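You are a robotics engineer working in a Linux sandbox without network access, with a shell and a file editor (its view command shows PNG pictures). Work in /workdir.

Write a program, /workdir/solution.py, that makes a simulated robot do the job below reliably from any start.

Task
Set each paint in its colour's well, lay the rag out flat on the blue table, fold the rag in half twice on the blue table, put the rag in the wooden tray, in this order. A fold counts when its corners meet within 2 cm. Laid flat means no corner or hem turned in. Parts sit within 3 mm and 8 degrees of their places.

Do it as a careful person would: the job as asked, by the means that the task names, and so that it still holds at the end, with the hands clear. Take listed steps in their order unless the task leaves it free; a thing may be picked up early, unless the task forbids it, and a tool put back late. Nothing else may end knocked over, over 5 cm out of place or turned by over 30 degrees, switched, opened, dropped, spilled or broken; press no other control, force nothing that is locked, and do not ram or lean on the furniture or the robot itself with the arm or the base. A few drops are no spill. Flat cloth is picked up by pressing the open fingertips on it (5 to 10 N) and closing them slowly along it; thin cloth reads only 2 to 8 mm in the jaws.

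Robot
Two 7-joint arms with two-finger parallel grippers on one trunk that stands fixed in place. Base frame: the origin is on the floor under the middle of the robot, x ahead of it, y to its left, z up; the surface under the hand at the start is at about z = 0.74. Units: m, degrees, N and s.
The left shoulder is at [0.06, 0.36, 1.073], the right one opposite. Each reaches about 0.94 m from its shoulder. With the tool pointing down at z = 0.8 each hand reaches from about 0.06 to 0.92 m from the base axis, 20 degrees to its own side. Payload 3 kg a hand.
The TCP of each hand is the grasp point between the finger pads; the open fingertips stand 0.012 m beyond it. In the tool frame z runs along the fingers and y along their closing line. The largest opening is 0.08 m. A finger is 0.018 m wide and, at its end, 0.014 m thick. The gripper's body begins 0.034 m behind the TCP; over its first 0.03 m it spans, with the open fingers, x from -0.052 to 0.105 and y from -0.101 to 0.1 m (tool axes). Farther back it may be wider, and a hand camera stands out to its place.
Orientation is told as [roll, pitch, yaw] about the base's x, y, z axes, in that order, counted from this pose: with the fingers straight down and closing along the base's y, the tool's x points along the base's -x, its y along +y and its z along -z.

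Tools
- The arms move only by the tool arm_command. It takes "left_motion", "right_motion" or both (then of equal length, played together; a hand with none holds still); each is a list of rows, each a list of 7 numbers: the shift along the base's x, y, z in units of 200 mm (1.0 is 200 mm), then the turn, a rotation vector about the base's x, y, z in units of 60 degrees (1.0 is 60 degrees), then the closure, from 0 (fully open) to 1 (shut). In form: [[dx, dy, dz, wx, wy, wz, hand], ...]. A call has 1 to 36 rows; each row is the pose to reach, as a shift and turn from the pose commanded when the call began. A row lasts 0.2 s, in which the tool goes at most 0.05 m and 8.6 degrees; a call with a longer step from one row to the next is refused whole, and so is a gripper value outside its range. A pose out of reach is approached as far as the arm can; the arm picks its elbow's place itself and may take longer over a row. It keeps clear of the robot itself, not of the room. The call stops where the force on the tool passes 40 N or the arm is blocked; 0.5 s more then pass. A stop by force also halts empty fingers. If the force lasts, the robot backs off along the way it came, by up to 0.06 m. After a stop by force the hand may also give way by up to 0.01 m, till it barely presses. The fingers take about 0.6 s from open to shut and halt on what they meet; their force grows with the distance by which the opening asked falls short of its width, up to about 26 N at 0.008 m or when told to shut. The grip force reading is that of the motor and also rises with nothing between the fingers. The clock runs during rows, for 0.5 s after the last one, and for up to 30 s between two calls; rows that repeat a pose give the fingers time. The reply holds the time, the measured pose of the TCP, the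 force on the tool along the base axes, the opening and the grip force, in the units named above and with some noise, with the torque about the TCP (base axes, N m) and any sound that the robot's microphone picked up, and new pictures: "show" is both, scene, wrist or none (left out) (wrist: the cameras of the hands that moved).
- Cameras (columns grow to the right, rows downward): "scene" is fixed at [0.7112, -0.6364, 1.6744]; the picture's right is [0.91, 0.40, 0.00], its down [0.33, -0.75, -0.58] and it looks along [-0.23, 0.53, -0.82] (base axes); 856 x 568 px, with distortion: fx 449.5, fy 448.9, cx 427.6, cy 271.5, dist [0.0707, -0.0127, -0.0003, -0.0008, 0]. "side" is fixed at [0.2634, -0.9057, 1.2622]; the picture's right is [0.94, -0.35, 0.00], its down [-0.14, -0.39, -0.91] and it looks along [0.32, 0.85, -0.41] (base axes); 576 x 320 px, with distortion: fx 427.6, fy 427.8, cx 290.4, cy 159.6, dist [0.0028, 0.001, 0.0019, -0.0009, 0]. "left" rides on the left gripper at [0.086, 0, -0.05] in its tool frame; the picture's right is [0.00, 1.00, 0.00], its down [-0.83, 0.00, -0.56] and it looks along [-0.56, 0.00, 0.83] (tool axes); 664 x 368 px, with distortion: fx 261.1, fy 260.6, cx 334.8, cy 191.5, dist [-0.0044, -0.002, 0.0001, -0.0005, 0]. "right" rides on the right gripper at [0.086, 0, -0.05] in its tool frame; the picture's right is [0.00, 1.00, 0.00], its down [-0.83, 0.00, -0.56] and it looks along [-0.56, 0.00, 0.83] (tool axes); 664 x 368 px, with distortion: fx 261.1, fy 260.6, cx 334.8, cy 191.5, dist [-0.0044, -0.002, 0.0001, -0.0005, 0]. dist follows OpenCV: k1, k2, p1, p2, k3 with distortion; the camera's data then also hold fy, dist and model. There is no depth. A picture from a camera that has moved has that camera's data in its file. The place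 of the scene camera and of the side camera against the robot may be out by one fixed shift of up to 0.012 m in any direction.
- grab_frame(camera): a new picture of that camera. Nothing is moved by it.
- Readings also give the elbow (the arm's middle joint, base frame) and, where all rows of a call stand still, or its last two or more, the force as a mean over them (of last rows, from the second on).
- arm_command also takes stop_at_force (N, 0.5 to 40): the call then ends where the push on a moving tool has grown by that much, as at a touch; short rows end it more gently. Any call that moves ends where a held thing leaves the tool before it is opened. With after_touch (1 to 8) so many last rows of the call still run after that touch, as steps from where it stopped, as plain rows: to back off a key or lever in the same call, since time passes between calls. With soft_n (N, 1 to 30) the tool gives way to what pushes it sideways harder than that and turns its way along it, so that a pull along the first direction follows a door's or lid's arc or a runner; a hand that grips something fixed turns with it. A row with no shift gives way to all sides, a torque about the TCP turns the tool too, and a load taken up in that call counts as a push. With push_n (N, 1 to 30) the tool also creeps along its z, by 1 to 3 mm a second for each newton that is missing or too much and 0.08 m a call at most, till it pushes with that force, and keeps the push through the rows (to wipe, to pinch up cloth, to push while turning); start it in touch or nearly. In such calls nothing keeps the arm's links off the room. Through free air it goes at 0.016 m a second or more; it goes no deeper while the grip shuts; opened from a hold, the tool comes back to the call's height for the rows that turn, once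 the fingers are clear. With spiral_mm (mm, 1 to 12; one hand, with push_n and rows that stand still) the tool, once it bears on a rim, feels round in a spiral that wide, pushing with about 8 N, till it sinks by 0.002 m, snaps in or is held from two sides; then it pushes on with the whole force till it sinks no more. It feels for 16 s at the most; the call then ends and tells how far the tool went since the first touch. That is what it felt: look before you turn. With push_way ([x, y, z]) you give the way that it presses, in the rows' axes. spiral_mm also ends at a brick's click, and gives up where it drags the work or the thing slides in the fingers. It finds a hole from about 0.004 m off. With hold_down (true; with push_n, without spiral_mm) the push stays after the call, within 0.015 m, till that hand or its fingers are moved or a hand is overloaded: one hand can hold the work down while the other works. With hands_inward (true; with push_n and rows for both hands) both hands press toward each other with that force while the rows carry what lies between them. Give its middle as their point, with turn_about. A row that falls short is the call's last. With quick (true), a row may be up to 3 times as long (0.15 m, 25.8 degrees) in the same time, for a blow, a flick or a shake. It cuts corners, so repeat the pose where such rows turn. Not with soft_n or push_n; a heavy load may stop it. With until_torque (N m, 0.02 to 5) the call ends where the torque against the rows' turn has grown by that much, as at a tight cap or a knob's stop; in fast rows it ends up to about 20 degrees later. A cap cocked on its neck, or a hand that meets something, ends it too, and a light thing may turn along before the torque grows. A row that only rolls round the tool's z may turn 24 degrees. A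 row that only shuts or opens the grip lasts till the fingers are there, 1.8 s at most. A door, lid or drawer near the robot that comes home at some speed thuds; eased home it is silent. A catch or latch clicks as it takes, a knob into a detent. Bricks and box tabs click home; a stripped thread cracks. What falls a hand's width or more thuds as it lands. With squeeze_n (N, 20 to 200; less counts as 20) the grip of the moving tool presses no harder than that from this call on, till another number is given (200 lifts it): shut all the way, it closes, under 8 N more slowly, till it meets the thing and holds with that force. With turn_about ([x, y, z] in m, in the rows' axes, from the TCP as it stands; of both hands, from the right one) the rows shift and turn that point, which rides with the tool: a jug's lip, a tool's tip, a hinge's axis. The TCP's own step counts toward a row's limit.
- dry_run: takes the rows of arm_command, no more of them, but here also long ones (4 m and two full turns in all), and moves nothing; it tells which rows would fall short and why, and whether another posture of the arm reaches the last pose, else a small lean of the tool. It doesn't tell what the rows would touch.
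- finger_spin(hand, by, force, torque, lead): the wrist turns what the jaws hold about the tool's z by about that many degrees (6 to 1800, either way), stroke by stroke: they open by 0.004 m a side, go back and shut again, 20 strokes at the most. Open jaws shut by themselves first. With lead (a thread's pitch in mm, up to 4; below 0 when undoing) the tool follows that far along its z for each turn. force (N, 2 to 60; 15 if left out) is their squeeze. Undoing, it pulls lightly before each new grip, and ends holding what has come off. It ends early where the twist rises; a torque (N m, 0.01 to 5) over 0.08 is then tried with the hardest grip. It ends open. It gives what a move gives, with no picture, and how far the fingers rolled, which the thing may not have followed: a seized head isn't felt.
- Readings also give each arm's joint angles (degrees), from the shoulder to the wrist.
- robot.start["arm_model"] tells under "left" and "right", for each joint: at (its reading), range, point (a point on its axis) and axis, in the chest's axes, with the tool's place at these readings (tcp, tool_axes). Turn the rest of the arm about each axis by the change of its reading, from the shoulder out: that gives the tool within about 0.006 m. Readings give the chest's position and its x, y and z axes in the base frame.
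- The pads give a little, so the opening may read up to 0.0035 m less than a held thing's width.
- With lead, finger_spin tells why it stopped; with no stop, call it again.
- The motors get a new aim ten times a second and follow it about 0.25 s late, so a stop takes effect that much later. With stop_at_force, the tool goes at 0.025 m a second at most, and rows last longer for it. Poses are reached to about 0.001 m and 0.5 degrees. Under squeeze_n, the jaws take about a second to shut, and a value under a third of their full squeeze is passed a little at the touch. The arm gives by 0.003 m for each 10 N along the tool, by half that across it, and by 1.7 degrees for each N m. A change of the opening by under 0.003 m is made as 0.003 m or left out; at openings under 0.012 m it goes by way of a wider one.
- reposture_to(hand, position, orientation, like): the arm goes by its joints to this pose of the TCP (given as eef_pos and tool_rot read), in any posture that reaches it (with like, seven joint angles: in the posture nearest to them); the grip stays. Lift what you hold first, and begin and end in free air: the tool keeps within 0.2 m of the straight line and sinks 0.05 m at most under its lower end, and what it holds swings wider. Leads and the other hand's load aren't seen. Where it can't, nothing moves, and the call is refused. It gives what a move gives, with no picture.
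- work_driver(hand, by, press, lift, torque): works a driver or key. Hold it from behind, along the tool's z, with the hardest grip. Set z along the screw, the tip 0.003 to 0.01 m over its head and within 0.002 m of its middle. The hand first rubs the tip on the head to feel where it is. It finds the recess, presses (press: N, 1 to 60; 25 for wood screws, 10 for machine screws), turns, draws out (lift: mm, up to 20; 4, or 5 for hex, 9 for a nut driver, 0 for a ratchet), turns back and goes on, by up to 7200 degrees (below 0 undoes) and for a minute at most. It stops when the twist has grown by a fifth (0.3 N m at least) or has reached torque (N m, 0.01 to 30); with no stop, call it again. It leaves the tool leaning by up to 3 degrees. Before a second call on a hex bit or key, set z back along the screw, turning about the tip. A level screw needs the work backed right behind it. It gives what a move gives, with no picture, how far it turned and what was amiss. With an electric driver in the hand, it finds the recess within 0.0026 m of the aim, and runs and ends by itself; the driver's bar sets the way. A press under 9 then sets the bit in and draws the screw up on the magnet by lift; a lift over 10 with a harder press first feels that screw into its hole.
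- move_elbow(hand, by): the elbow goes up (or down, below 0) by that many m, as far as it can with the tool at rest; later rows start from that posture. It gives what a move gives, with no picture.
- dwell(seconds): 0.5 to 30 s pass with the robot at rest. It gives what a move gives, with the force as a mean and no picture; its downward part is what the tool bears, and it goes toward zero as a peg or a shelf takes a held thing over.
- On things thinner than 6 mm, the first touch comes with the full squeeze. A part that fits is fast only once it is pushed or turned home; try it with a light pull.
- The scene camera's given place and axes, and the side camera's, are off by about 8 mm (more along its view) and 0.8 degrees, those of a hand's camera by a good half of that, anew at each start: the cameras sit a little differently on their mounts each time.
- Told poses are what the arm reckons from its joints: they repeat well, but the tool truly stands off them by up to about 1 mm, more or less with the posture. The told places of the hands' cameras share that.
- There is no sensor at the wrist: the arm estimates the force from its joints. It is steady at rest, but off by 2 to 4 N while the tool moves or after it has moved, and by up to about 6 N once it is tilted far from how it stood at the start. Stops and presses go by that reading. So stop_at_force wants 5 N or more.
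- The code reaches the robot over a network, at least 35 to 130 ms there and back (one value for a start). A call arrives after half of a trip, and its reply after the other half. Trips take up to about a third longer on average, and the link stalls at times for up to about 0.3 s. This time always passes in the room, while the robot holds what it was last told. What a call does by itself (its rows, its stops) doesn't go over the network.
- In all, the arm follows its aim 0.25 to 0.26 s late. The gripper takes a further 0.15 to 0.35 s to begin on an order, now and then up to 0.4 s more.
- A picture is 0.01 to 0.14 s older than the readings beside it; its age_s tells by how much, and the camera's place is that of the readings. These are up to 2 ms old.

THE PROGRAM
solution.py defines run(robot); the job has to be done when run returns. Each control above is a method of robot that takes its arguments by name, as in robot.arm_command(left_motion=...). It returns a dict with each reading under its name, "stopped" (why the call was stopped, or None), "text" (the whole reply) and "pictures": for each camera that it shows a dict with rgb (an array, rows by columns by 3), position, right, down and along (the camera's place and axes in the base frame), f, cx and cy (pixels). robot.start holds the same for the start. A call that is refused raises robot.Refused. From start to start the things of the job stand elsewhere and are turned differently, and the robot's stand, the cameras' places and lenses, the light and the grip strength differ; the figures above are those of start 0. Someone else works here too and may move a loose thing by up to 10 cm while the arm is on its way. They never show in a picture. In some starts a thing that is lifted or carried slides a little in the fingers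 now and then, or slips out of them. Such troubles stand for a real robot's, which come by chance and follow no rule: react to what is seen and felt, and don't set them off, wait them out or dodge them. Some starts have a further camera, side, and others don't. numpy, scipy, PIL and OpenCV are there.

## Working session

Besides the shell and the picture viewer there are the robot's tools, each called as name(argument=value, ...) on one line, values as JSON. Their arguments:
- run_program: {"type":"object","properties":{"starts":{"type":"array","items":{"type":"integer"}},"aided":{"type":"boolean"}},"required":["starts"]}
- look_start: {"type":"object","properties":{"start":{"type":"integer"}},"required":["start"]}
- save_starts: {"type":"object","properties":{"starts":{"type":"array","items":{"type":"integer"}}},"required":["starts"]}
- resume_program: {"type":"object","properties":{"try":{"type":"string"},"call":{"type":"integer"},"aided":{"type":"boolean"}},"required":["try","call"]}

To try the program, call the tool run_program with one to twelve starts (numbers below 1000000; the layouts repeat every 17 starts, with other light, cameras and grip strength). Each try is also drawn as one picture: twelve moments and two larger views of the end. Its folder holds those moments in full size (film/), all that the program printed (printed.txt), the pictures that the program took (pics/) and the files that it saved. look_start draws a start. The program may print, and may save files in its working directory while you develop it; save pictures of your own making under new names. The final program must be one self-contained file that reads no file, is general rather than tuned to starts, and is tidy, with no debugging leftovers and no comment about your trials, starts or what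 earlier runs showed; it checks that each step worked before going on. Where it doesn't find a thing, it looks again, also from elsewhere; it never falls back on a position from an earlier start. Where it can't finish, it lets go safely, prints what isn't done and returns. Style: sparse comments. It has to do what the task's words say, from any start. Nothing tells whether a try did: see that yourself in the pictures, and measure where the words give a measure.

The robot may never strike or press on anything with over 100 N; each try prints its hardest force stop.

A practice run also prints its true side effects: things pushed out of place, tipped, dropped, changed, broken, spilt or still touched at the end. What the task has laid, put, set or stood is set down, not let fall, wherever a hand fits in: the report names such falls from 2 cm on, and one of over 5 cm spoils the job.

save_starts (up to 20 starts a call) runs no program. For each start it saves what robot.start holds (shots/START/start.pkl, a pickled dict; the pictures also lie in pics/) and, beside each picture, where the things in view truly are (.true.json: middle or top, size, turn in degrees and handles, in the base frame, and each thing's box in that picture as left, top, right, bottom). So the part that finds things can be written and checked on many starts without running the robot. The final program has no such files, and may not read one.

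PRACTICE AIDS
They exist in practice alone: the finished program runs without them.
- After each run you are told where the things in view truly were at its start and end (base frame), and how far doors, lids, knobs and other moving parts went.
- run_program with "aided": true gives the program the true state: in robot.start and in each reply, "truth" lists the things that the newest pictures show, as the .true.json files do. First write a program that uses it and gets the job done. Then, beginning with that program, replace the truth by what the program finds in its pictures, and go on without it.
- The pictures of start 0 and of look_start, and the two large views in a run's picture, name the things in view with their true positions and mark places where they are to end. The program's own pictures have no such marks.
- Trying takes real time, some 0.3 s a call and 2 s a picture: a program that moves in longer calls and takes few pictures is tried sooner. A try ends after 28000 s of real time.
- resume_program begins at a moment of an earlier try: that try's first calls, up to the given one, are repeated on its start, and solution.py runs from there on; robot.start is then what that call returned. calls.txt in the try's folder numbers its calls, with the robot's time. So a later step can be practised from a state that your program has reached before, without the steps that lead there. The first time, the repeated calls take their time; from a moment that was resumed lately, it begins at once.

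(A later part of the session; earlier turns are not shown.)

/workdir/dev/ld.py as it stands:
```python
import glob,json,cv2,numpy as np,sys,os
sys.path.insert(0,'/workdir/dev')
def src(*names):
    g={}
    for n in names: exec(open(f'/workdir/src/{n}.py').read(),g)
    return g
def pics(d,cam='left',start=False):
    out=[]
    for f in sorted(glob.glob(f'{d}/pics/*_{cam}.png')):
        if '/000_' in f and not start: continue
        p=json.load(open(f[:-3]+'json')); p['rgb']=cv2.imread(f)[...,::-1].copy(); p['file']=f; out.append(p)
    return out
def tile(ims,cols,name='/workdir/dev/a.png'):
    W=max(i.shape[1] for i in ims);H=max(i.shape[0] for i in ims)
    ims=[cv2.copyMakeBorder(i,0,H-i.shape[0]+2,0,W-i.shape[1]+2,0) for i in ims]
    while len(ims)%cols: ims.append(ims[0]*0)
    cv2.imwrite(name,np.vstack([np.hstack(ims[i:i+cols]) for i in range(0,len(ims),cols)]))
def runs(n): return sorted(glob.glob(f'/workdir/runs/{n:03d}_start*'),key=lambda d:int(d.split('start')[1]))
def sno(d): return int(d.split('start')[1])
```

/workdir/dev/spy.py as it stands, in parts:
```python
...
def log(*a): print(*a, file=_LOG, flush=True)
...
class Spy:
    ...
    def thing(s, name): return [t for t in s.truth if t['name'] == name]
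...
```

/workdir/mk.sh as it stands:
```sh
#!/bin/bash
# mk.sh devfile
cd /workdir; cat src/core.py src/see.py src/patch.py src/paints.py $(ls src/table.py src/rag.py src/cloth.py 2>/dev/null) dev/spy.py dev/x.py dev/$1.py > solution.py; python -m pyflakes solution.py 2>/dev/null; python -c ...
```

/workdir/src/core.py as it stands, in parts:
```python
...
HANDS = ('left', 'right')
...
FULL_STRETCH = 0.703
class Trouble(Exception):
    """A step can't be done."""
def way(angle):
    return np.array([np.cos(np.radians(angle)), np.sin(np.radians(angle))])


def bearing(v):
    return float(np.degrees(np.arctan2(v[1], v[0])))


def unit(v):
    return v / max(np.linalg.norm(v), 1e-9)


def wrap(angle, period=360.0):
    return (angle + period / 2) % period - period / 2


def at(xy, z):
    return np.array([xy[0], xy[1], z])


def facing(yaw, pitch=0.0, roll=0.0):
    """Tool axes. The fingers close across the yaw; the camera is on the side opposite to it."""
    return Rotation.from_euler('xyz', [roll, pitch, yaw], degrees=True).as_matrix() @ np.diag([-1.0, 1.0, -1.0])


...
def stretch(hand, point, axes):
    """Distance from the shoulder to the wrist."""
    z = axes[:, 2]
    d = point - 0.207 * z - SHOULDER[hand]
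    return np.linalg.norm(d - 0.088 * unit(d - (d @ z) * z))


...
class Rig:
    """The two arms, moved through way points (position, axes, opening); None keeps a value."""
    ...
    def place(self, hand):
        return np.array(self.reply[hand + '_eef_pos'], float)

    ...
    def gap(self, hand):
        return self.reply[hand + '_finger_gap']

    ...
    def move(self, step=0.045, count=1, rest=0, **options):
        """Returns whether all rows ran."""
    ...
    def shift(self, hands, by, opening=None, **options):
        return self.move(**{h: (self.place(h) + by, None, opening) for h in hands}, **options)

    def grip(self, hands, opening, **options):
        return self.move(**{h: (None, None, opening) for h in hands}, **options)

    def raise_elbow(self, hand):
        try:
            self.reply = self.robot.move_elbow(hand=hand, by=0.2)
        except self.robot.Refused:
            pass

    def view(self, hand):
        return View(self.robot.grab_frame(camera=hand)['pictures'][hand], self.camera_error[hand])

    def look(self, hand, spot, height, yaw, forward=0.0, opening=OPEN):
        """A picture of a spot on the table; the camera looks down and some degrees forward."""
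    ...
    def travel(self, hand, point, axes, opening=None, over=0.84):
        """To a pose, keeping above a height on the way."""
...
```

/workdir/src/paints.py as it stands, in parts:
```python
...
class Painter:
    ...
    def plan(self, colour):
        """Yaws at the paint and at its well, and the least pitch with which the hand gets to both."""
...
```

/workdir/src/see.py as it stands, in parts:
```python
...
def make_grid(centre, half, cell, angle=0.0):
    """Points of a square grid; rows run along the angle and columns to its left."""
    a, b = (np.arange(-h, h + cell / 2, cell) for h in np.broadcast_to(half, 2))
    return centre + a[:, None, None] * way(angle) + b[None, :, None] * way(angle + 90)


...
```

View /workdir/dev/a.png

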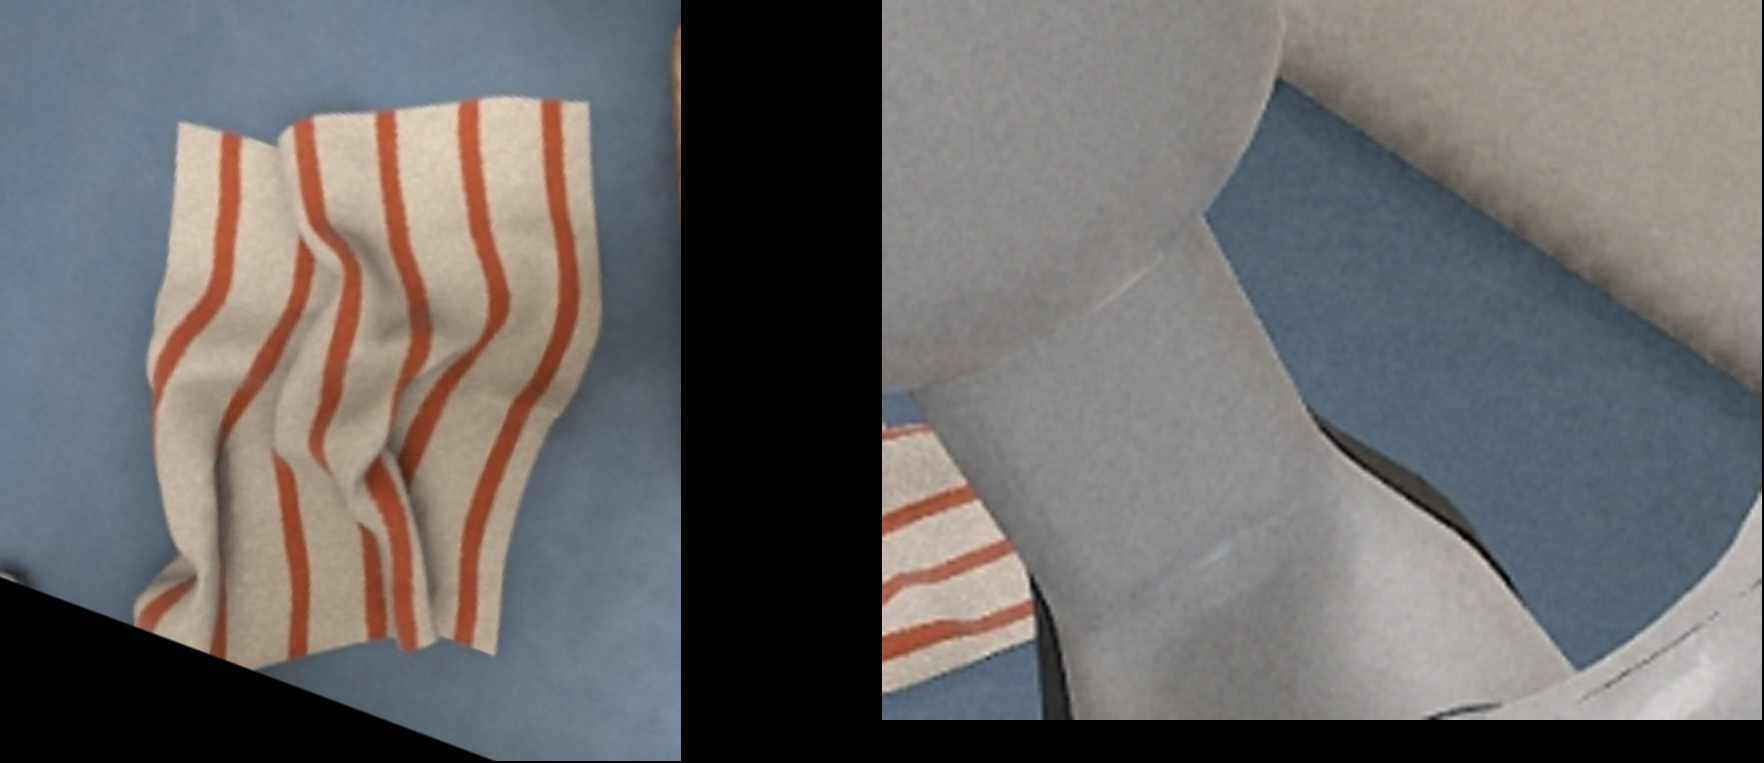

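```bash
cd /workdir
cat > dev/x.py <<'E'

START = int(_os.getcwd().split('start')[-1])
SIDE = {'left': 1, 'right': -1}
class X:
    def __init__(s, robot):
        s.r = Spy(robot); s.rig = Rig(s.r); s.r.grab_frame(camera='scene')
        t = s.r.thing('blue table')[0]['top']; s.x0 = t[0] - 0.34; s.cy = t[1]
        s.e = np.array([max(s.x0 + 0.04, 0.44), np.clip(0, s.cy - 0.25, s.cy - 0.09)])
    def cs(s, name=None, o=None, a=0):
        o = s.e if o is None else o
        s.r.grab_frame(camera='scene'); t = s.r.thing('rag')[0]; c = np.array(t['own_corners']); s.out = np.array(t['corners'])[:, :2]
        if name:
            d = c[:, :2] - o; D = lambda i, j: int(1000 * np.linalg.norm(c[i] - c[j]))
            log('UV', name, 'u', np.round(d @ way(a) * 1000).astype(int), 'v', np.round(d @ way(a + 90) * 1000).astype(int), 'z', np.round(c[:, 2] * 1000 - 740).astype(int),
                'p', D(0, 1), D(3, 2), 'max', max(D(i, j) for i in range(4) for j in range(4)), 'open', t['lies_open'], 'top', round(t['top_z'] * 1000 - 740), 'gap', s.rig.gap('left'), s.rig.gap('right'))
        return c[:, :2]
    def pic(s, h, name):
        v = s.rig.view(h); cv2.imwrite(f'v_{name}_{h[0]}.png', v.rgb[..., ::-1]); return v
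    def pics(s, name): s.pic('left', name); s.pic('right', name)
    def away(s, h='right'):
        s.rig.travel(h, np.array([0.45, -0.42 if h == 'right' else 0.42, 1.0]), facing(60 if h == 'right' else -60))
    def top(s, name, spot, h=0.33, yaw=-20):
        s.away(); v = s.rig.look('left', spot, h, yaw)
        cv2.imwrite(f't_{name}.png', v.plan(make_grid(spot, 0.21, 0.001), 0.743)[0][::-1, ::-1, ::-1])
    def park(s):
        rig = s.rig; t = s.r.thing('cloth tray')[0]; c = np.array(t['top'][:2]); out = -90 + wrap(t['yaw'] + 90, 90); s.home = (c, out)
        s.slide(c, out, np.array([max(s.x0 + 0.2, 0.5), s.cy - 0.69 + 0.13]), -90)
    def slide(s, c, out, c2, out2):
        rig = s.rig; p = c + 0.116 * way(out)
        rig.travel('right', at(p, 0.80), facing(out + 90), 0.04)
        rig.move(right=(at(p, 0.766), facing(out + 90), None), stop_at_force=8)
        rig.grip(['right'], 0, rest=2, squeeze_n=60)
        rig.move(right=(at(c2 + 0.116 * way(out2), 0.767), facing(out2 + 90), None), step=0.025, rest=1)
        rig.grip(['right'], 0.035, rest=1); rig.shift(['right'], [0, 0, 0.08])
    def form(s, c, a, w, P, t=0, g=None, **k):
        u, v = way(a), way(a + 90); T = lambda r: Rotation.from_rotvec(at(v, 0) * r, degrees=True).as_matrix()
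        return s.rig.move(**{h: [(at(c + u * p[0] + k_ * v * w / 2, p[1]), T(p[2] if len(p) > 2 else 0) @ facing(a - k_ * 90, t), g) for p in P] for h, k_ in SIDE.items()}, **k)
    def down(s, L, R, op, t=0, push=7, a=None):
        rig = s.rig; a = bearing(L - R) - 90 if a is None else a; v = way(a + 90); pts = {}
        for (h, k), p in zip(SIDE.items(), (L, R)):
            for pitch in range(t, 40):
                if stretch(h, at(p, 0.75), facing(a - k * 90, pitch)) < FULL_STRETCH - 0.004: break
            pts[h] = (p, facing(a - k * 90, pitch), k)
        for h in HANDS:
            if rig.place(h)[2] < 0.84: rig.move(**{h: (at(rig.place(h), 0.86), None, None)})
        rig.move(**{h: [(at(p + k * 0.03 * v, 0.86), ax, op)] for h, (p, ax, k) in pts.items()})
        for h in HANDS: rig.raise_elbow(h)
        rig.move(**{h: [(at(p, 0.81), ax, op), (at(p, 0.775), ax, op)] for h, (p, ax, k) in pts.items()}, rest=1)
        for h, (p, ax, k) in pts.items(): rig.move(**{h: (at(p, 0.745), ax, None)}, stop_at_force=6)
        rig.shift(HANDS, [1e-5, 0, 0], rest=1, push_n=push)
        return (L + R) / 2, a, np.linalg.norm(L - R)
    def corner_pinch(s, cl, cr, body, name, op=0.062, ins=0.038, side=0.012):
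        rig = s.rig; v = unit(cl - cr); a = bearing(v) - 90
        m, a, w = s.down(cl + body * ins * way(a) - side * v, cr + body * ins * way(a) + side * v, op)
        s.pics(name + '0')
        rig.shift(HANDS, [1e-5, 0, 0], 0.013, count=int(op / 0.008), push_n=7)
        rig.grip(HANDS, 0, rest=2, push_n=7, squeeze_n=26)
        s.pics(name + '1'); log('GAP', name, rig.gap('left'), rig.gap('right'))
        if min(rig.gap(h) for h in HANDS) < 0.001: raise Trouble('empty')
        return m, a, w
    def hang(s, m, a, w, c, th, w2, z=1.06, t=0, body=1):
        P = []
        for f, zz, du in ((0.0, 0.79, 0.005), (0.1, 0.92, 0.05), (0.4, z - 0.02, 0.06), (1, z, 0)):
            aa = a + f * (th - a); ww = w + f * (w2 - w); cc = m + f * (c - m) + body * du * way(aa)
            P.append((cc, aa, ww, zz))
        s.rig.move(**{h: [(at(cc + k * way(aa + 90) * ww / 2, zz), facing(aa - k * 90, t), None) for cc, aa, ww, zz in P] for h, k in SIDE.items()}, step=0.03, rest=3)
    def release(s, op=0.044, up=0.07):
        s.rig.grip(HANDS, op, count=2, rest=1); s.rig.shift(HANDS, [0, 0, up], step=0.02)
    def spread(s, out, op=0.046, push=4):
        rig = s.rig
        rig.shift(HANDS, [1e-5, 0, 0], rest=4, push_n=push)
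        rig.shift(HANDS, at(out * op / 2, 0), op, count=5, rest=2, push_n=push)
        rig.shift(HANDS, [0, 0, 0.07], step=0.02)
    def ends(s, c, a):
        """The corners of the edge that faces the bearing: left one first, for the formation nearest to a=-45."""
        i = np.argsort(c @ way(a))[2:]; v = way(wrap(a + 45, 180) + 45)
        return c[i[np.argsort(-c[i] @ v)]]
    def flatten(s, edge, sgn, name, w2=0.276, spread=True, **k):
        cl, cr = s.ends(s.cs(), edge); body = -1 if abs(wrap(edge + 45)) < 90 else 1
        m, a, w = s.corner_pinch(cl, cr, body, name, **k)
        o = s.e + np.array([0.16, 0]); sgn = -body
        s.hang(m, a, w, o - sgn * np.array([0.19, 0]), 0, w2, body=body); s.cs(name + 'hang')
        s.form(o, 0, w2, [(sgn * u, z) for u, z in ((-0.18, 1.035), (-0.1, 0.94), (0.02, 0.82), (0.07, 0.78), (0.095, 0.76))], step=0.025, rest=1)
        s.spread(sgn * way(0)) if spread else s.release()
        s.cs(name); s.top(name, o)
    def zfold(s, th=0, w2=0.276, out=0.17, off=0.067, spread=True):
        e = s.e; cl, cr = s.ends(s.cs(), 180); m, a, w = s.corner_pinch(cl, cr, 1, 'Z')
        s.hang(m, a, w, e - 0.03 * way(th), th, w2); s.cs('Zhang', e, th)
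        s.form(e, th, w2, [(-0.03, 1.045), (0.04, 0.99), (0.13, 0.925), (out, 0.88)], step=0.02, rest=1)
        c = s.cs('Zhalf', e, th); s.pics('Zhalf')
        low = c[np.argsort(c @ way(th))[:2]]; low = low[np.argsort(-low[:, 1])]
        ids = [int(np.argmin(np.linalg.norm(c - p, axis=1))) for p in low]
        def frame(c): return c[ids].mean(0), bearing(c[ids[0]] - c[ids[1]]) - 90
        e2, th2 = frame(c)
        s.form(e2, th2, w2, [(0.145, 0.86), (0.11, 0.82), (off + 0.014, 0.785)], step=0.02, rest=1)
        c = s.cs('Znear', e, th); s.pics('Znear'); e2, th2 = frame(c)
        s.form(e2, th2, w2, [(off, 0.763)], step=0.02, rest=1); s.cs('Zdown', e, th)
        s.spread(-way(th2)) if spread else s.release()
        s.cs('F1', e2, th2); s.top('F1', e + [0.1, 0])
    def midfold(s, L, R, c0, th, op, stop, n, sgn=1, t=-12, lift=0.004, top=0.94, P=None, pull=0.0, roll=0, end=0.766):
        rig = s.rig; m, a, w = s.down(L, R, op, t, 8); s.cs(n + 'down', m, a)
        rig.shift(HANDS, [1e-5, 0, 0], stop, count=max(2, int((op - stop) / 0.005)), push_n=8); s.cs(n + 'gath', m, a)
        rig.shift(HANDS, [0, 0, lift + 0.005]); s.pics(n + 'gath')
        rig.grip(HANDS, 0.013, count=4); rig.grip(HANDS, 0, rest=2, squeeze_n=26); s.cs(n + 'shut', m, a); s.pics(n + 'shut')
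        w += pull
        s.form(m, a, w, [(0, 0.83), (0, top)], t, step=0.02, rest=1)
        s.form(c0, th, w, [(-0.13 * sgn, top)], t, step=0.025, rest=4); s.cs(n + 'hang', c0, th); s.pics(n + 'hang')
        P = P or [(-0.125, 0.905, 0), (-0.05, 0.88, 0.5), (0.0, 0.85, 1), (0.045, 0.81, 1), (0.08, end, 1)]
        s.form(c0, th, w, [(sgn * u, z, -sgn * r * roll) for u, z, r in P], t, step=0.02, rest=1); s.cs(n + 'laid', c0, th); s.pics(n + 'laid')
        s.release(0.035); return s.cs(n, c0, th)
E
cat > dev/q1.py <<'E'

def run(robot):
    x = X(robot); rig = x.rig; k = START % 17
    x.away('left'); x.park()
    sp = k % 2 == 0
    x.flatten(-90, 1, 'A', spread=sp)
    x.flatten(180, -1, 'B', spread=sp)
    x.zfold(spread=sp)
    c = x.cs(); i = np.argsort(c[:, 1]); S = c.mean(0); u = unit(c[i[:2]].sum(0) - c[i[2:]].sum(0)); a = bearing(u); v = way(a + 90)
    W = np.sort((x.out - S) @ v)[2:].mean(); log('W', W)
    op, stop = [(0.06, 0.034), (0.06, 0.026), (0.08, 0.036)][k % 3]
    du = -0.01
    x.midfold(S + (W - 0.016) * v + du * u, S + 0.014 * v + du * u, x.e + [0.14, 0], 0, op, stop, 'F2')
    x.top('F2', x.e + [0.14, 0], 0.25)
E
./mk.sh q1
```

```text
(no output)
```

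run_program(starts=[0,1,2,3,6,8,10,11], aided=true)

```text
start 0: the program ran to its end; ended at 172 s after 123 calls; force stops 1, the hardest at 52 N; side effects: cloth tray was pushed out of place; picture: runs/036_start0/film.png
truly, at the start (base frame, m): enamel palette middle [0.623, 0.586, 0.745], turned 150.0 degrees; paint pan middle [0.438, 0.526, 0.751], turned -86.0 degrees; paint pan middle [0.444, 0.433, 0.751], turned -81.0 degrees; paint pan middle [0.431, 0.619, 0.751], turned -91.0 degrees; paint pan middle [0.434, 0.572, 0.751], turned -81.0 degrees; paint pan middle [0.441, 0.48, 0.751], turned -91.0 degrees; rag middle [0.567, 0.194, 0.751], its own corners [[0.426, 0.294, 0.741], [0.43, 0.12, 0.744], [0.711, 0.072, 0.741], [0.704, 0.285, 0.741]], 58% lying open; blue table top [0.695, 0.19, 0.74], turned 90.0 degrees; cloth tray top [0.554, -0.078, 0.745], turned -62.0 degrees; wooden tray middle [0.554, -0.078, 0.755], turned -62.0 degrees; grey paint tray middle [0.438, 0.526, 0.745], turned -86.0 degrees
truly, at the end (base frame, m): enamel palette middle [0.623, 0.586, 0.745], turned 150.0 degrees; paint pan middle [0.438, 0.526, 0.751], turned -86.0 degrees; paint pan middle [0.444, 0.433, 0.751], turned -81.0 degrees; paint pan middle [0.431, 0.619, 0.751], turned -91.0 degrees; paint pan middle [0.434, 0.572, 0.751], turned -81.0 degrees; paint pan middle [0.441, 0.48, 0.751], turned -91.0 degrees; rag middle [0.627, 0.021, 0.747], its own corners [[0.481, -0.098, 0.741], [0.482, -0.034, 0.741], [0.702, 0.195, 0.742], [0.688, 0.096, 0.744]], 45% lying open; blue table top [0.695, 0.19, 0.74], turned 90.0 degrees; cloth tray top [0.555, -0.368, 0.745], turned -90.0 degrees; wooden tray middle [0.555, -0.368, 0.755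], turned -90.0 degrees

start 1: the program ran to its end; ended at 185 s after 120 calls; force stops 0; side effects: cloth tray was pushed out of place; picture: runs/036_start1/film.png
truly, at the start (base frame, m): enamel palette middle [0.578, 0.441, 0.745], turned -78.0 degrees; paint pan middle [0.404, 0.49, 0.751], turned -69.0 degrees; paint pan middle [0.437, 0.404, 0.751], turned -64.0 degrees; paint pan middle [0.371, 0.577, 0.751], turned -74.0 degrees; paint pan middle [0.387, 0.534, 0.751], turned -64.0 degrees; paint pan middle [0.421, 0.447, 0.751], turned -74.0 degrees; rag middle [0.517, 0.194, 0.751], its own corners [[0.376, 0.294, 0.741], [0.38, 0.12, 0.744], [0.659, 0.072, 0.741], [0.654, 0.285, 0.741]], 57% lying open; blue table top [0.645, 0.19, 0.74], turned 90.0 degrees; cloth tray top [0.501, -0.035, 0.745], turned -96.0 degrees; wooden tray middle [0.501, -0.035, 0.755], turned -96.0 degrees; grey paint tray middle [0.404, 0.49, 0.745], turned -69.0 degrees
truly, at the end (base frame, m): enamel palette middle [0.578, 0.441, 0.745], turned -78.0 degrees; paint pan middle [0.404, 0.49, 0.751], turned -69.0 degrees; paint pan middle [0.437, 0.404, 0.751], turned -64.0 degrees; paint pan middle [0.371, 0.577, 0.751], turned -74.0 degrees; paint pan middle [0.387, 0.534, 0.751], turned -64.0 degrees; paint pan middle [0.421, 0.447, 0.751], turned -74.0 degrees; rag middle [0.6, -0.01, 0.75], its own corners [[0.53, -0.051, 0.741], [0.509, -0.079, 0.744], [0.53, -0.078, 0.753], [0.56, -0.071, 0.749]], 25% lying open; blue table top [0.645, 0.19, 0.74], turned 90.0 degrees; cloth tray top [0.504, -0.368, 0.745], turned -90.0 degrees; wooden tray middle [0.504, -0.368, 0.755], turned -90.0 degrees

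start 2: the program crashed; ended at 51 s after 25 calls; force stops 0; side effects: cloth tray was pushed out of place; picture: runs/036_start2/film.png
truly, at the start (base frame, m): enamel palette middle [0.778, 0.439, 0.745], turned 165.0 degrees; paint pan middle [0.573, 0.366, 0.751], turned -85.0 degrees; paint pan middle [0.582, 0.273, 0.751], turned -80.0 degrees; paint pan middle [0.564, 0.458, 0.751], turned -90.0 degrees; paint pan middle [0.569, 0.412, 0.751], turned -80.0 degrees; paint pan middle [0.577, 0.32, 0.751], turned -90.0 degrees; rag middle [0.717, 0.095, 0.752], its own corners [[0.575, 0.195, 0.741], [0.58, 0.019, 0.744], [0.859, -0.027, 0.741], [0.854, 0.186, 0.741]], 57% lying open; blue table top [0.845, 0.09, 0.74], turned 90.0 degrees; cloth tray top [0.777, -0.135, 0.745], turned -116.0 degrees; grey paint tray middle [0.573, 0.366, 0.745], turned -85.0 degrees; wooden tray middle [0.777, -0.135, 0.755], turned -116.0 degrees
truly, at the end (base frame, m): enamel palette middle [0.778, 0.439, 0.745], turned 165.0 degrees; paint pan middle [0.573, 0.366, 0.751], turned -85.0 degrees; paint pan middle [0.582, 0.273, 0.751], turned -80.0 degrees; paint pan middle [0.564, 0.458, 0.751], turned -90.0 degrees; paint pan middle [0.569, 0.412, 0.751], turned -80.0 degrees; paint pan middle [0.577, 0.32, 0.751], turned -90.0 degrees; rag middle [0.717, 0.094, 0.751], its own corners [[0.575, 0.195, 0.741], [0.58, 0.019, 0.744], [0.865, -0.028, 0.741], [0.854, 0.186, 0.741]], 58% lying open; blue table top [0.845, 0.09, 0.74], turned 90.0 degrees; cloth tray top [0.706, -0.468, 0.745], turned -90.0 degrees; grey paint tray middle [0.573, 0.366, 0.745], turned -85.0 degrees; wooden tray middle [0.706, -0.468, 0.755], turned -90.0 degrees
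Traceback (most recent call last):
  File "solution.py", line 685, in run
    x.flatten(-90, 1, 'A', spread=sp)
    ~~~~~~~~~^^^^^^^^^^^^^^^^^^^^^^^^
  File "solution.py", line 649, in flatten
    m, a, w = s.corner_pinch(cl, cr, body, name, **k)
              ~~~~~~~~~~~~~~^^^^^^^^^^^^^^^^^^^^^^^^^
  File "solution.py", line 628, in corner_pinch
    if min(rig.gap(h) for h in HANDS) < 0.001: raise Trouble('empty')
                                               ^^^^^^^^^^^^^^^^^^^^^^
<run_path>.Trouble: empty

start 3: the program crashed; ended at 32 s after 22 calls; force stops 0; side effects: cloth tray was pushed out of place; picture: runs/036_start3/film.png
truly, at the start (base frame, m): enamel palette middle [0.725, 0.496, 0.745], turned 147.0 degrees; paint pan middle [0.518, 0.484, 0.751], turned -90.0 degrees; paint pan middle [0.518, 0.391, 0.751], turned -85.0 degrees; paint pan middle [0.518, 0.577, 0.751], turned -95.0 degrees; paint pan middle [0.518, 0.53, 0.751], turned -85.0 degrees; paint pan middle [0.518, 0.438, 0.751], turned -95.0 degrees; rag middle [0.667, 0.194, 0.75], its own corners [[0.526, 0.294, 0.741], [0.529, 0.12, 0.744], [0.814, 0.073, 0.741], [0.804, 0.285, 0.741]], 59% lying open; blue table top [0.795, 0.19, 0.74], turned 90.0 degrees; cloth tray top [0.716, -0.063, 0.745], turned -87.0 degrees; wooden tray middle [0.716, -0.063, 0.755], turned -87.0 degrees; grey paint tray middle [0.518, 0.484, 0.745], turned -90.0 degrees
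truly, at the end (base frame, m): enamel palette middle [0.725, 0.496, 0.745], turned 147.0 degrees; paint pan middle [0.518, 0.484, 0.751], turned -90.0 degrees; paint pan middle [0.518, 0.391, 0.751], turned -85.0 degrees; paint pan middle [0.518, 0.577, 0.751], turned -95.0 degrees; paint pan middle [0.518, 0.53, 0.751], turned -85.0 degrees; paint pan middle [0.518, 0.438, 0.751], turned -95.0 degrees; rag middle [0.667, 0.194, 0.75], its own corners [[0.526, 0.294, 0.741], [0.529, 0.12, 0.744], [0.814, 0.073, 0.741], [0.804, 0.285, 0.741]], 59% lying open; blue table top [0.795, 0.19, 0.74], turned 90.0 degrees; cloth tray top [0.653, -0.368, 0.745], turned -89.0 degrees; grey paint tray middle [0.518, 0.484, 0.745], turned -90.0 degrees
Traceback (most recent call last):
  File "solution.py", line 685, in run
    x.flatten(-90, 1, 'A', spread=sp)
    ~~~~~~~~~^^^^^^^^^^^^^^^^^^^^^^^^
  File "solution.py", line 649, in flatten
    m, a, w = s.corner_pinch(cl, cr, body, name, **k)
              ~~~~~~~~~~~~~~^^^^^^^^^^^^^^^^^^^^^^^^^
  File "solution.py", line 628, in corner_pinch
    if min(rig.gap(h) for h in HANDS) < 0.001: raise Trouble('empty')
                                               ^^^^^^^^^^^^^^^^^^^^^^
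<run_path>.Trouble: empty

start 6: the program ran to its end; ended at 203 s after 123 calls; force stops 1, the hardest at 40 N; side effects: cloth tray was pushed out of place; picture: runs/036_start6/film.png
truly, at the start (base frame, m): enamel palette middle [0.499, 0.372, 0.745], turned 59.0 degrees; paint pan middle [0.314, 0.455, 0.751], turned -86.0 degrees; paint pan middle [0.321, 0.362, 0.751], turned -81.0 degrees; paint pan middle [0.307, 0.547, 0.751], turned -91.0 degrees; paint pan middle [0.31, 0.501, 0.751], turned -81.0 degrees; paint pan middle [0.317, 0.408, 0.751], turned -91.0 degrees; rag middle [0.467, 0.144, 0.75], its own corners [[0.326, 0.244, 0.741], [0.329, 0.07, 0.744], [0.614, 0.023, 0.741], [0.604, 0.235, 0.741]], 59% lying open; blue table top [0.595, 0.14, 0.74], turned 90.0 degrees; cloth tray top [0.512, -0.154, 0.745], turned -74.0 degrees; wooden tray middle [0.512, -0.154, 0.755], turned -74.0 degrees; grey paint tray middle [0.314, 0.455, 0.745], turned -86.0 degrees
truly, at the end (base frame, m): enamel palette middle [0.499, 0.372, 0.745], turned 59.0 degrees; paint pan middle [0.314, 0.455, 0.751], turned -86.0 degrees; paint pan middle [0.321, 0.362, 0.751], turned -81.0 degrees; paint pan middle [0.307, 0.547, 0.751], turned -91.0 degrees; paint pan middle [0.31, 0.501, 0.751], turned -81.0 degrees; paint pan middle [0.317, 0.408, 0.751], turned -91.0 degrees; rag middle [0.571, -0.031, 0.752], its own corners [[0.519, -0.085, 0.744], [0.564, -0.185, 0.744], [0.475, 0.108, 0.741], [0.543, -0.072, 0.75]], 28% lying open; blue table top [0.595, 0.14, 0.74], turned 90.0 degrees; cloth tray top [0.5, -0.418, 0.745], turned -90.0 degrees; wooden tray middle [0.5, -0.418, 0.755], turned -90.0 degrees

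start 8: the program ran to its end; ended at 183 s after 123 calls; force stops 2, the hardest at 46 N; side effects: cloth tray was pushed out of place; picture: runs/036_start8/film.png
truly, at the start (base frame, m): enamel palette middle [0.585, 0.395, 0.745], turned -96.0 degrees; paint pan middle [0.461, 0.417, 0.751], turned -96.0 degrees; paint pan middle [0.45, 0.324, 0.751], turned -91.0 degrees; paint pan middle [0.471, 0.509, 0.751], turned -101.0 degrees; paint pan middle [0.466, 0.463, 0.751], turned -91.0 degrees; paint pan middle [0.456, 0.37, 0.751], turned -101.0 degrees; rag middle [0.567, 0.145, 0.752], its own corners [[0.426, 0.244, 0.741], [0.43, 0.07, 0.744], [0.705, 0.035, 0.769], [0.703, 0.236, 0.741]], 55% lying open; blue table top [0.695, 0.14, 0.74], turned 90.0 degrees; cloth tray top [0.582, -0.078, 0.745], turned -81.0 degrees; wooden tray middle [0.582, -0.078, 0.755], turned -81.0 degrees; grey paint tray middle [0.461, 0.417, 0.745], turned -96.0 degrees
truly, at the end (base frame, m): enamel palette middle [0.585, 0.395, 0.745], turned -96.0 degrees; paint pan middle [0.461, 0.417, 0.751], turned -96.0 degrees; paint pan middle [0.45, 0.324, 0.751], turned -91.0 degrees; paint pan middle [0.471, 0.509, 0.751], turned -101.0 degrees; paint pan middle [0.466, 0.463, 0.751], turned -91.0 degrees; paint pan middle [0.456, 0.37, 0.751], turned -101.0 degrees; rag middle [0.629, 0.009, 0.746], its own corners [[0.664, -0.144, 0.743], [0.6, -0.161, 0.741], [0.537, 0.146, 0.742], [0.634, 0.164, 0.746]], 41% lying open; blue table top [0.695, 0.14, 0.74], turned 90.0 degrees; cloth tray top [0.555, -0.419, 0.745], turned -90.0 degrees; wooden tray middle [0.555, -0.419, 0.755], turned -90.0 degrees

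start 10: the program ran to its end; ended at 194 s after 123 calls; force stops 0; side effects: cloth tray was pushed out of place; picture: runs/036_start10/film.png
truly, at the start (base frame, m): enamel palette middle [0.577, 0.557, 0.745], turned 84.0 degrees; paint pan middle [0.419, 0.531, 0.751], turned -83.0 degrees; paint pan middle [0.43, 0.439, 0.751], turned -78.0 degrees; paint pan middle [0.408, 0.623, 0.751], turned -88.0 degrees; paint pan middle [0.414, 0.577, 0.751], turned -78.0 degrees; paint pan middle [0.425, 0.485, 0.751], turned -88.0 degrees; rag middle [0.567, 0.244, 0.75], its own corners [[0.426, 0.344, 0.741], [0.429, 0.17, 0.744], [0.714, 0.123, 0.741], [0.704, 0.335, 0.741]], 59% lying open; blue table top [0.695, 0.24, 0.74], turned 90.0 degrees; cloth tray top [0.636, -0.047, 0.745], turned -86.0 degrees; wooden tray middle [0.636, -0.047, 0.755], turned -86.0 degrees; grey paint tray middle [0.419, 0.531, 0.745], turned -83.0 degrees
truly, at the end (base frame, m): enamel palette middle [0.577, 0.557, 0.745], turned 84.0 degrees; paint pan middle [0.419, 0.531, 0.751], turned -83.0 degrees; paint pan middle [0.43, 0.439, 0.751], turned -78.0 degrees; paint pan middle [0.408, 0.623, 0.751], turned -88.0 degrees; paint pan middle [0.414, 0.577, 0.751], turned -78.0 degrees; paint pan middle [0.425, 0.485, 0.751], turned -88.0 degrees; rag middle [0.604, -0.005, 0.749], its own corners [[0.549, -0.04, 0.741], [0.534, -0.087, 0.754], [0.516, -0.081, 0.751], [0.537, -0.043, 0.748]], 26% lying open; blue table top [0.695, 0.24, 0.74], turned 90.0 degrees; cloth tray top [0.554, -0.32, 0.745], turned -89.0 degrees; wooden tray middle [0.554, -0.32, 0.755], turned -89.0 degrees

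start 11: the program ran to its end; ended at 174 s after 120 calls; force stops 2, the hardest at 49 N; side effects: cloth tray was pushed out of place; picture: runs/036_start11/film.png
truly, at the start (base frame, m): enamel palette middle [0.632, 0.472, 0.745], turned -14.0 degrees; paint pan middle [0.429, 0.47, 0.751], turned -98.0 degrees; paint pan middle [0.416, 0.378, 0.751], turned -93.0 degrees; paint pan middle [0.442, 0.562, 0.751], turned -103.0 degrees; paint pan middle [0.435, 0.516, 0.751], turned -93.0 degrees; paint pan middle [0.423, 0.424, 0.751], turned -103.0 degrees; rag middle [0.567, 0.144, 0.75], its own corners [[0.425, 0.244, 0.741], [0.429, 0.07, 0.744], [0.714, 0.023, 0.741], [0.704, 0.236, 0.741]], 59% lying open; blue table top [0.695, 0.14, 0.74], turned 90.0 degrees; cloth tray top [0.485, -0.171, 0.745], turned -91.0 degrees; wooden tray middle [0.485, -0.171, 0.755], turned -91.0 degrees; grey paint tray middle [0.429, 0.47, 0.745], turned -98.0 degrees
truly, at the end (base frame, m): enamel palette middle [0.632, 0.472, 0.745], turned -14.0 degrees; paint pan middle [0.429, 0.47, 0.751], turned -98.0 degrees; paint pan middle [0.416, 0.378, 0.751], turned -93.0 degrees; paint pan middle [0.442, 0.562, 0.751], turned -103.0 degrees; paint pan middle [0.435, 0.516, 0.751], turned -93.0 degrees; paint pan middle [0.423, 0.424, 0.751], turned -103.0 degrees; rag middle [0.702, 0.048, 0.747], its own corners [[0.708, -0.115, 0.743], [0.656, -0.107, 0.741], [0.644, 0.202, 0.744], [0.706, 0.167, 0.742]], 36% lying open; blue table top [0.695, 0.14, 0.74], turned 90.0 degrees; cloth tray top [0.556, -0.42, 0.745], turned -90.0 degrees; wooden tray middle [0.556, -0.42, 0.755], turned -90.0 degrees
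```

```bash
cd /workdir; cat > dev/uv.sh <<'E'
#!/bin/bash
# uv.sh run regex
for d in $(ls -d /workdir/runs/$(printf %03d $1)_start* | sort -t t -k3 -n); do echo "== $(basename $d)"; grep -E "$2" $d/log.txt | sed 's/^UV //; s/  */ /g; s/\[ /[/g' | cut -c1-${3:-170}; done
E
chmod +x dev/uv.sh; cat > dev/sheet.py <<'E'
from ld import *
n=int(sys.argv[1]); sc=float(sys.argv[2]); names=sys.argv[3].split(','); sel=[int(a) for a in sys.argv[5:]]; mode=sys.argv[4] if len(sys.argv)>4 else 'h'
ds=[d for d in runs(n) if not sel or sno(d) in sel]
def get(d,nm):
    im=cv2.imread(f'{d}/{nm}.png')
    if im is None: return np.zeros((10,10,3),np.uint8)
    if nm.startswith('v_'): im=im[60:330,150:520]
    im=cv2.resize(im,None,fx=sc,fy=sc,interpolation=cv2.INTER_AREA); cv2.putText(im,f'{sno(d)} {nm[2:]}',(3,12),0,.4,(0,255,255),1); return im
if mode=='h': tile([get(d,nm) for nm in names for d in ds],len(ds))
elif mode=='v': tile([get(d,nm) for d in ds for nm in names],len(names))
else: tile([get(d,nm) for d in ds for nm in names],int(mode))
E
dev/uv.sh 36 "^UV (A|B|F1|F2|Zhalf) |^GAP|passed 40|blocked|out of reach|clear of"; python dev/sheet.py 36 0.6 t_A,t_B,t_F1,t_F2 h 0 1 6 8 10 11
```

```text
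== 036_start0
 TEXT left hand out of reach, approached as far as the arm can: row 1
 TEXT right hand out of reach, approached as far as the arm can: row 1
GAP A 0.0112 0.0038
A u [114 318 289 9] v [-230 -145 160 71] z [1 3 1 1] p 221 293 max 427 open 0.81 top 38 gap 0.0461 0.0461
 TEXT left hand out of reach, approached as far as the arm can: row 1
 TEXT right hand out of reach, approached as far as the arm can: row 1
GAP B 0.0026 0.0035
B u [9 290 316 92] v [-151 -167 152 144] z [1 3 1 1] p 281 224 max 431 open 0.85 top 34 gap 0.0461 0.0464
 TEXT left hand out of reach, approached as far as the arm can: row 1
 TEXT right hand out of reach, approached as far as the arm can: row 1
GAP Z 0.0035 0.0026
Zhalf u [164 37 183 136] v [-149 -72 174 129] z [115 1 1 51] p 187 82 max 343 open 0.35 top 158 gap 0.0035 0.0026
F1 u [39 -10 -44 23] v [-155 -113 203 128] z [1 1 2 4] p 64 100 max 367 open 0.45 top 39 gap 0.0458 0.0461
 TEXT right hand out of reach, approached as far as the arm can: row 19 (row 19: the arm would meet the other arm; short by 0.02 m and 4.0 degrees)
 TEXT left hand out of reach, approached as far as the arm can: row 1
 TEXT right hand out of reach, approached as far as the arm can: row 1
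 TEXT right hand out of reach, approached as far as the arm can: row 1 (row 1: the arm would meet the other arm; short by 0.011 m and 2.0 degrees)
 TEXT left hand out of reach, approached as far as the arm can: row 2 (row 2: the arm would meet the other arm; short by 0.023 m and 8.0 degrees)
 TEXT right hand out of reach, approached as far as the arm can: row 1 (row 1: the arm would meet the other arm; short by 0.04 m and 6.0 degrees)
 TEXT right hand out of reach, approached as far as the arm can: row 1 (row 1: the arm would meet the other arm; short by 0.02 m and 4.0 degrees)
F2 u [-99 -98 122 108] v [-98 -34 195 96] z [1 1 2 4] p 64 100 max 367 open 0.45 top 39 gap 0.0349 0.0349
== 036_start1
 TEXT left hand out of reach, approached as far as the arm can: row 1
 TEXT right hand out of reach, approached as far as the arm can: row 1
GAP A 0.0027 0.0037
A u [108 285 282 17] v [-224 -140 152 83] z [1 2 1 1] p 195 273 max 414 open 0.72 top 38 gap 0.0437 0.0444
 TEXT left hand out of reach, approached as far as the arm can: row 1
 TEXT right hand out of reach, approached as far as the arm can: row 1
GAP B 0.0029 0.003
B u [38 296 273 28] v [-145 -158 152 142] z [1 4 1 1] p 258 245 max 402 open 0.81 top 41 gap 0.0439 0.0439
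 TEXT left hand out of reach, approached as far as the arm can: row 1
 TEXT right hand out of reach, approached as far as the arm can: row 1
GAP Z 0.0029 0.0053
Zhalf u [169 61 38 160] v [-154 -152 162 148] z [115 1 2 117] p 157 168 max 360 open 0.45 top 158 gap 0.0029 0.005
F1 u [72 1 -8 50] v [-157 -156 158 147] z [5 1 2 3] p 70 59 max 324 open 0.5 top 38 gap 0.0438 0.0439
 TEXT left hand out of reach, approached as far as the arm can: row 1
 TEXT right hand out of reach, approached as far as the arm can: row 1
 STOP stopped in row 3 (left hand): the arm was blocked (arm near the other arm); the commanded pose is now the measured one
 TEXT left hand out of reach, approached as far as the arm can: row 2 (row 2: the arm would meet the other arm; short by 0.005 m and 0.0 degrees)
 STOP stopped in row 5 (right hand): the arm was blocked (hand on the other arm); the commanded pose is now the measured one
F2 u [-50 -71 -50 -20] v [-51 -79 -78 -71] z [1 4 13 9] p 35 31 max 51 open 0.25 top 35 gap 0.0351 0.0351
== 036_start2
 STOP stopped in row 12 (left hand): the arm was blocked (arm near the other arm); the commanded pose is now the measured one
 TEXT left hand out of reach, approached as far as the arm can: row 1
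 TEXT right hand out of reach, approached as far as the arm can: row 1
 TEXT left hand out of reach, approached as far as the arm can: row 1 (row 1: the arm would meet the other arm; short by 0.038 m and 8.0 degrees)
 TEXT right hand out of reach, approached as far as the arm can: row 1 (row 1: the arm would meet the other arm; short by 0.029 m and 0.0 degrees)
 TEXT left hand out of reach, approached as far as the arm can: row 21 (row 21: the arm would meet the other arm; short by 0.003 m and 0.0 degrees)
 TEXT right hand out of reach, approached as far as the arm can: row 1 (row 1: the arm would meet the other arm; short by 0.037 m and 0.0 degrees)
GAP A 0.0 0.0
== 036_start3
 TEXT left hand out of reach, approached as far as the arm can: row 1
 TEXT right hand out of reach, approached as far as the arm can: row 1
 TEXT right hand out of reach, approached as far as the arm can: row 1 (row 1: the arm would meet the other arm; short by 0.027 m and 0.0 degrees)
 TEXT left hand out of reach, approached as far as the arm can: row 2 (row 2: the arm would meet the other arm; short by 0.028 m and 1.0 degrees)
 TEXT right hand out of reach, approached as far as the arm can: row 1 (row 1: the arm would meet the other arm; short by 0.039 m and 0.0 degrees)
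GAP A 0.0 0.0
== 036_start6
 TEXT left hand out of reach, approached as far as the arm can: row 1
 TEXT right hand out of reach, approached as far as the arm can: row 1
GAP A 0.0118 0.0042
A u [110 306 262 14] v [-224 -134 163 82] z [1 2 4 1] p 215 260 max 415 open 0.74 top 45 gap 0.0461 0.0454
 TEXT left hand out of reach, approached as far as the arm can: row 1
 TEXT right hand out of reach, approached as far as the arm can: row 1
GAP B 0.0029 0.0045
B u [64 312 317 25] v [-154 -148 173 138] z [1 1 1 1] p 248 294 max 413 open 0.85 top 29 gap 0.0464 0.0458
 TEXT left hand out of reach, approached as far as the arm can: row 1
 TEXT right hand out of reach, approached as far as the arm can: row 1
GAP Z 0.0038 0.0026
Zhalf u [145 102 42 163] v [-143 -180 128 151] z [63 1 1 115] p 84 167 max 355 open 0.39 top 157 gap 0.0035 0.0022
F1 u [85 -6 -12 46] v [-126 -157 153 145] z [9 1 1 3] p 96 58 max 309 open 0.47 top 37 gap 0.0461 0.0454
 TEXT left hand out of reach, approached as far as the arm can: row 1
 TEXT right hand out of reach, approached as far as the arm can: row 1
 TEXT left hand out of reach, approached as far as the arm can: row 1 (row 1: the arm would meet the other arm; short by 0.031 m and 1.0 degrees)
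 TEXT right hand out of reach, approached as far as the arm can: row 4 (row 4: the arm would meet the other arm; short by 0.016 m and 0.0 degrees)
F2 u [-61 -16 -105 -37] v [-85 -185 108 -72] z [4 4 1 10] p 109 192 max 306 open 0.28 top 41 gap 0.0349 0.0355
== 036_start8
 TEXT left hand out of reach, approached as far as the arm can: row 1
 TEXT right hand out of reach, approached as far as the arm can: row 1
GAP A 0.0027 0.0032
A u [115 293 315 20] v [-227 -135 148 78] z [1 6 2 1] p 200 303 max 425 open 0.75 top 32 gap 0.046 0.0462
 TEXT left hand out of reach, approached as far as the arm can: row 1
 TEXT right hand out of reach, approached as far as the arm can: row 1
GAP B 0.0023 0.0027
B u [72 306 334 78] v [-164 -165 147 150] z [1 13 5 1] p 234 256 max 406 open 0.84 top 27 gap 0.046 0.046
 TEXT left hand out of reach, approached as far as the arm can: row 1
 TEXT right hand out of reach, approached as far as the arm can: row 1
GAP Z 0.0025 0.0019
Zhalf u [174 121 84 176] v [-154 -163 148 152] z [23 1 2 55] p 58 106 max 324 open 0.29 top 143 gap 0.0025 0.0019
F1 u [62 -4 4 102] v [-151 -153 160 155] z [3 1 2 6] p 66 98 max 326 open 0.41 top 31 gap 0.0462 0.046
 TEXT right hand out of reach, approached as far as the arm can: row 19 (row 19: the arm would meet the other arm; short by 0.009 m and 1.0 degrees)
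 TEXT left hand out of reach, approached as far as the arm can: row 1
 TEXT right hand out of reach, approached as far as the arm can: row 1
 STOP stopped in row 1 (left hand): the arm was blocked (arm near the other arm); the commanded pose is now the measured one
 TEXT left hand out of reach, approached as far as the arm can: row 1 (row 1: the arm would meet the other arm; short by 0.021 m and 0.0 degrees)
 TEXT right hand out of reach, approached as far as the arm can: row 1 (row 1: the arm would meet the other arm; short by 0.023 m and 0.0 degrees)
 TEXT left hand out of reach, approached as far as the arm can: row 1 (row 1: the arm would meet the other arm; short by 0.04 m and 0.0 degrees)
 TEXT right hand out of reach, approached as far as the arm can: row 1 (row 1: the arm would meet the other arm; short by 0.02 m and 0.0 degrees)
 STOP stopped in row 3 (right hand): the arm was blocked (hand on the other arm); the commanded pose is now the measured one
 STOP stopped in row 1 (left hand): the arm was blocked (forearm on the other arm); the commanded pose is now the measured one
 TEXT left hand out of reach, approached as far as the arm can: row 1 (row 1: the arm would meet the other arm; short by 0.008 m and 0.0 degrees)
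 TEXT right hand out of reach, approached as far as the arm can: row 1 (row 1: the arm would meet the other arm; short by 0.009 m and 0.0 degrees)
F2 u [84 20 -43 54] v [-144 -161 146 164] z [3 1 2 6] p 66 98 max 326 open 0.41 top 31 gap 0.0351 0.0351
== 036_start10
 TEXT left hand out of reach, approached as far as the arm can: row 1
 TEXT right hand out of reach, approached as far as the arm can: row 1
GAP A 0.0029 0.0038
A u [112 310 314 24] v [-198 -128 153 85] z [32 2 1 1] p 212 297 max 406 open 0.76 top 34 gap 0.0458 0.0461
 TEXT left hand out of reach, approached as far as the arm can: row 1
 TEXT right hand out of reach, approached as far as the arm can: row 1
GAP B 0.0026 0.0032
B u [4 285 309 18] v [-160 -164 144 141] z [15 19 1 1] p 281 291 max 430 open 0.91 top 24 gap 0.0461 0.0458
 TEXT left hand out of reach, approached as far as the arm can: row 1
 TEXT right hand out of reach, approached as far as the arm can: row 1
GAP Z 0.0042 0.0038
Zhalf u [169 60 39 163] v [-160 -126 170 151] z [111 1 2 113] p 158 167 max 371 open 0.48 top 157 gap 0.0032 0.0029
F1 u [57 -10 -22 44] v [-163 -164 149 147] z [3 1 2 3] p 66 66 max 321 open 0.51 top 32 gap 0.0464 0.0458
 TEXT left hand out of reach, approached as far as the arm can: row 1
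 TEXT right hand out of reach, approached as far as the arm can: row 1
 TEXT left hand out of reach, approached as far as the arm can: row 1 (row 1: the arm would meet the other arm; short by 0.01 m and 0.0 degrees)
F2 u [-31 -46 -64 -43] v [-40 -87 -81 -43] z [1 14 11 8] p 51 43 max 53 open 0.26 top 41 gap 0.0355 0.0349
== 036_start11
 TEXT left hand out of reach, approached as far as the arm can: row 1
 TEXT right hand out of reach, approached as far as the arm can: row 1
GAP A 0.0111 0.0038
A u [108 265 275 7] v [-223 -125 166 80] z [1 1 1 1] p 185 281 max 423 open 0.75 top 42 gap 0.0436 0.0437
 TEXT left hand out of reach, approached as far as the arm can: row 1
 TEXT right hand out of reach, approached as far as the arm can: row 1
GAP B 0.0025 0.0023
B u [91 314 317 93] v [-162 -137 169 152] z [1 6 1 1] p 224 224 max 400 open 0.84 top 21 gap 0.0436 0.0445
 TEXT left hand out of reach, approached as far as the arm can: row 1
 TEXT right hand out of reach, approached as far as the arm can: row 1
GAP Z 0.0031 0.002
Zhalf u [192 145 142 176] v [-145 -132 180 135] z [18 1 1 32] p 51 64 max 329 open 0.21 top 147 gap 0.0031 0.002
F1 u [66 14 1 63] v [-161 -153 156 121] z [3 1 4 2] p 52 71 max 323 open 0.36 top 35 gap 0.0441 0.0441
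 TEXT right hand out of reach, approached as far as the arm can: row 17 (row 17: the arm would meet the other arm; short by 0.008 m and 1.0 degrees)
 TEXT left hand out of reach, approached as far as the arm can: row 1
 TEXT right hand out of reach, approached as far as the arm can: row 1
 TEXT right hand out of reach, approached as far as the arm can: row 1 (row 1: the arm would meet the other arm; short by 0.042 m and 3.0 degrees)
 TEXT left hand out of reach, approached as far as the arm can: row 1 (row 1: the arm would meet the other arm; short by 0.008 m and 1.0 degrees)
 TEXT right hand out of reach, approached as far as the arm can: row 1 (row 1: the arm would meet the other arm; short by 0.043 m and 2.0 degrees)
 STOP stopped in row 2 (left hand): the arm was blocked (forearm on the other arm); the commanded pose is now the measured one
F2 u [128 76 64 126] v [-115 -107 202 167] z [3 1 4 2] p 52 71 max 323 open 0.36 top 35 gap 0.035 0.035
```

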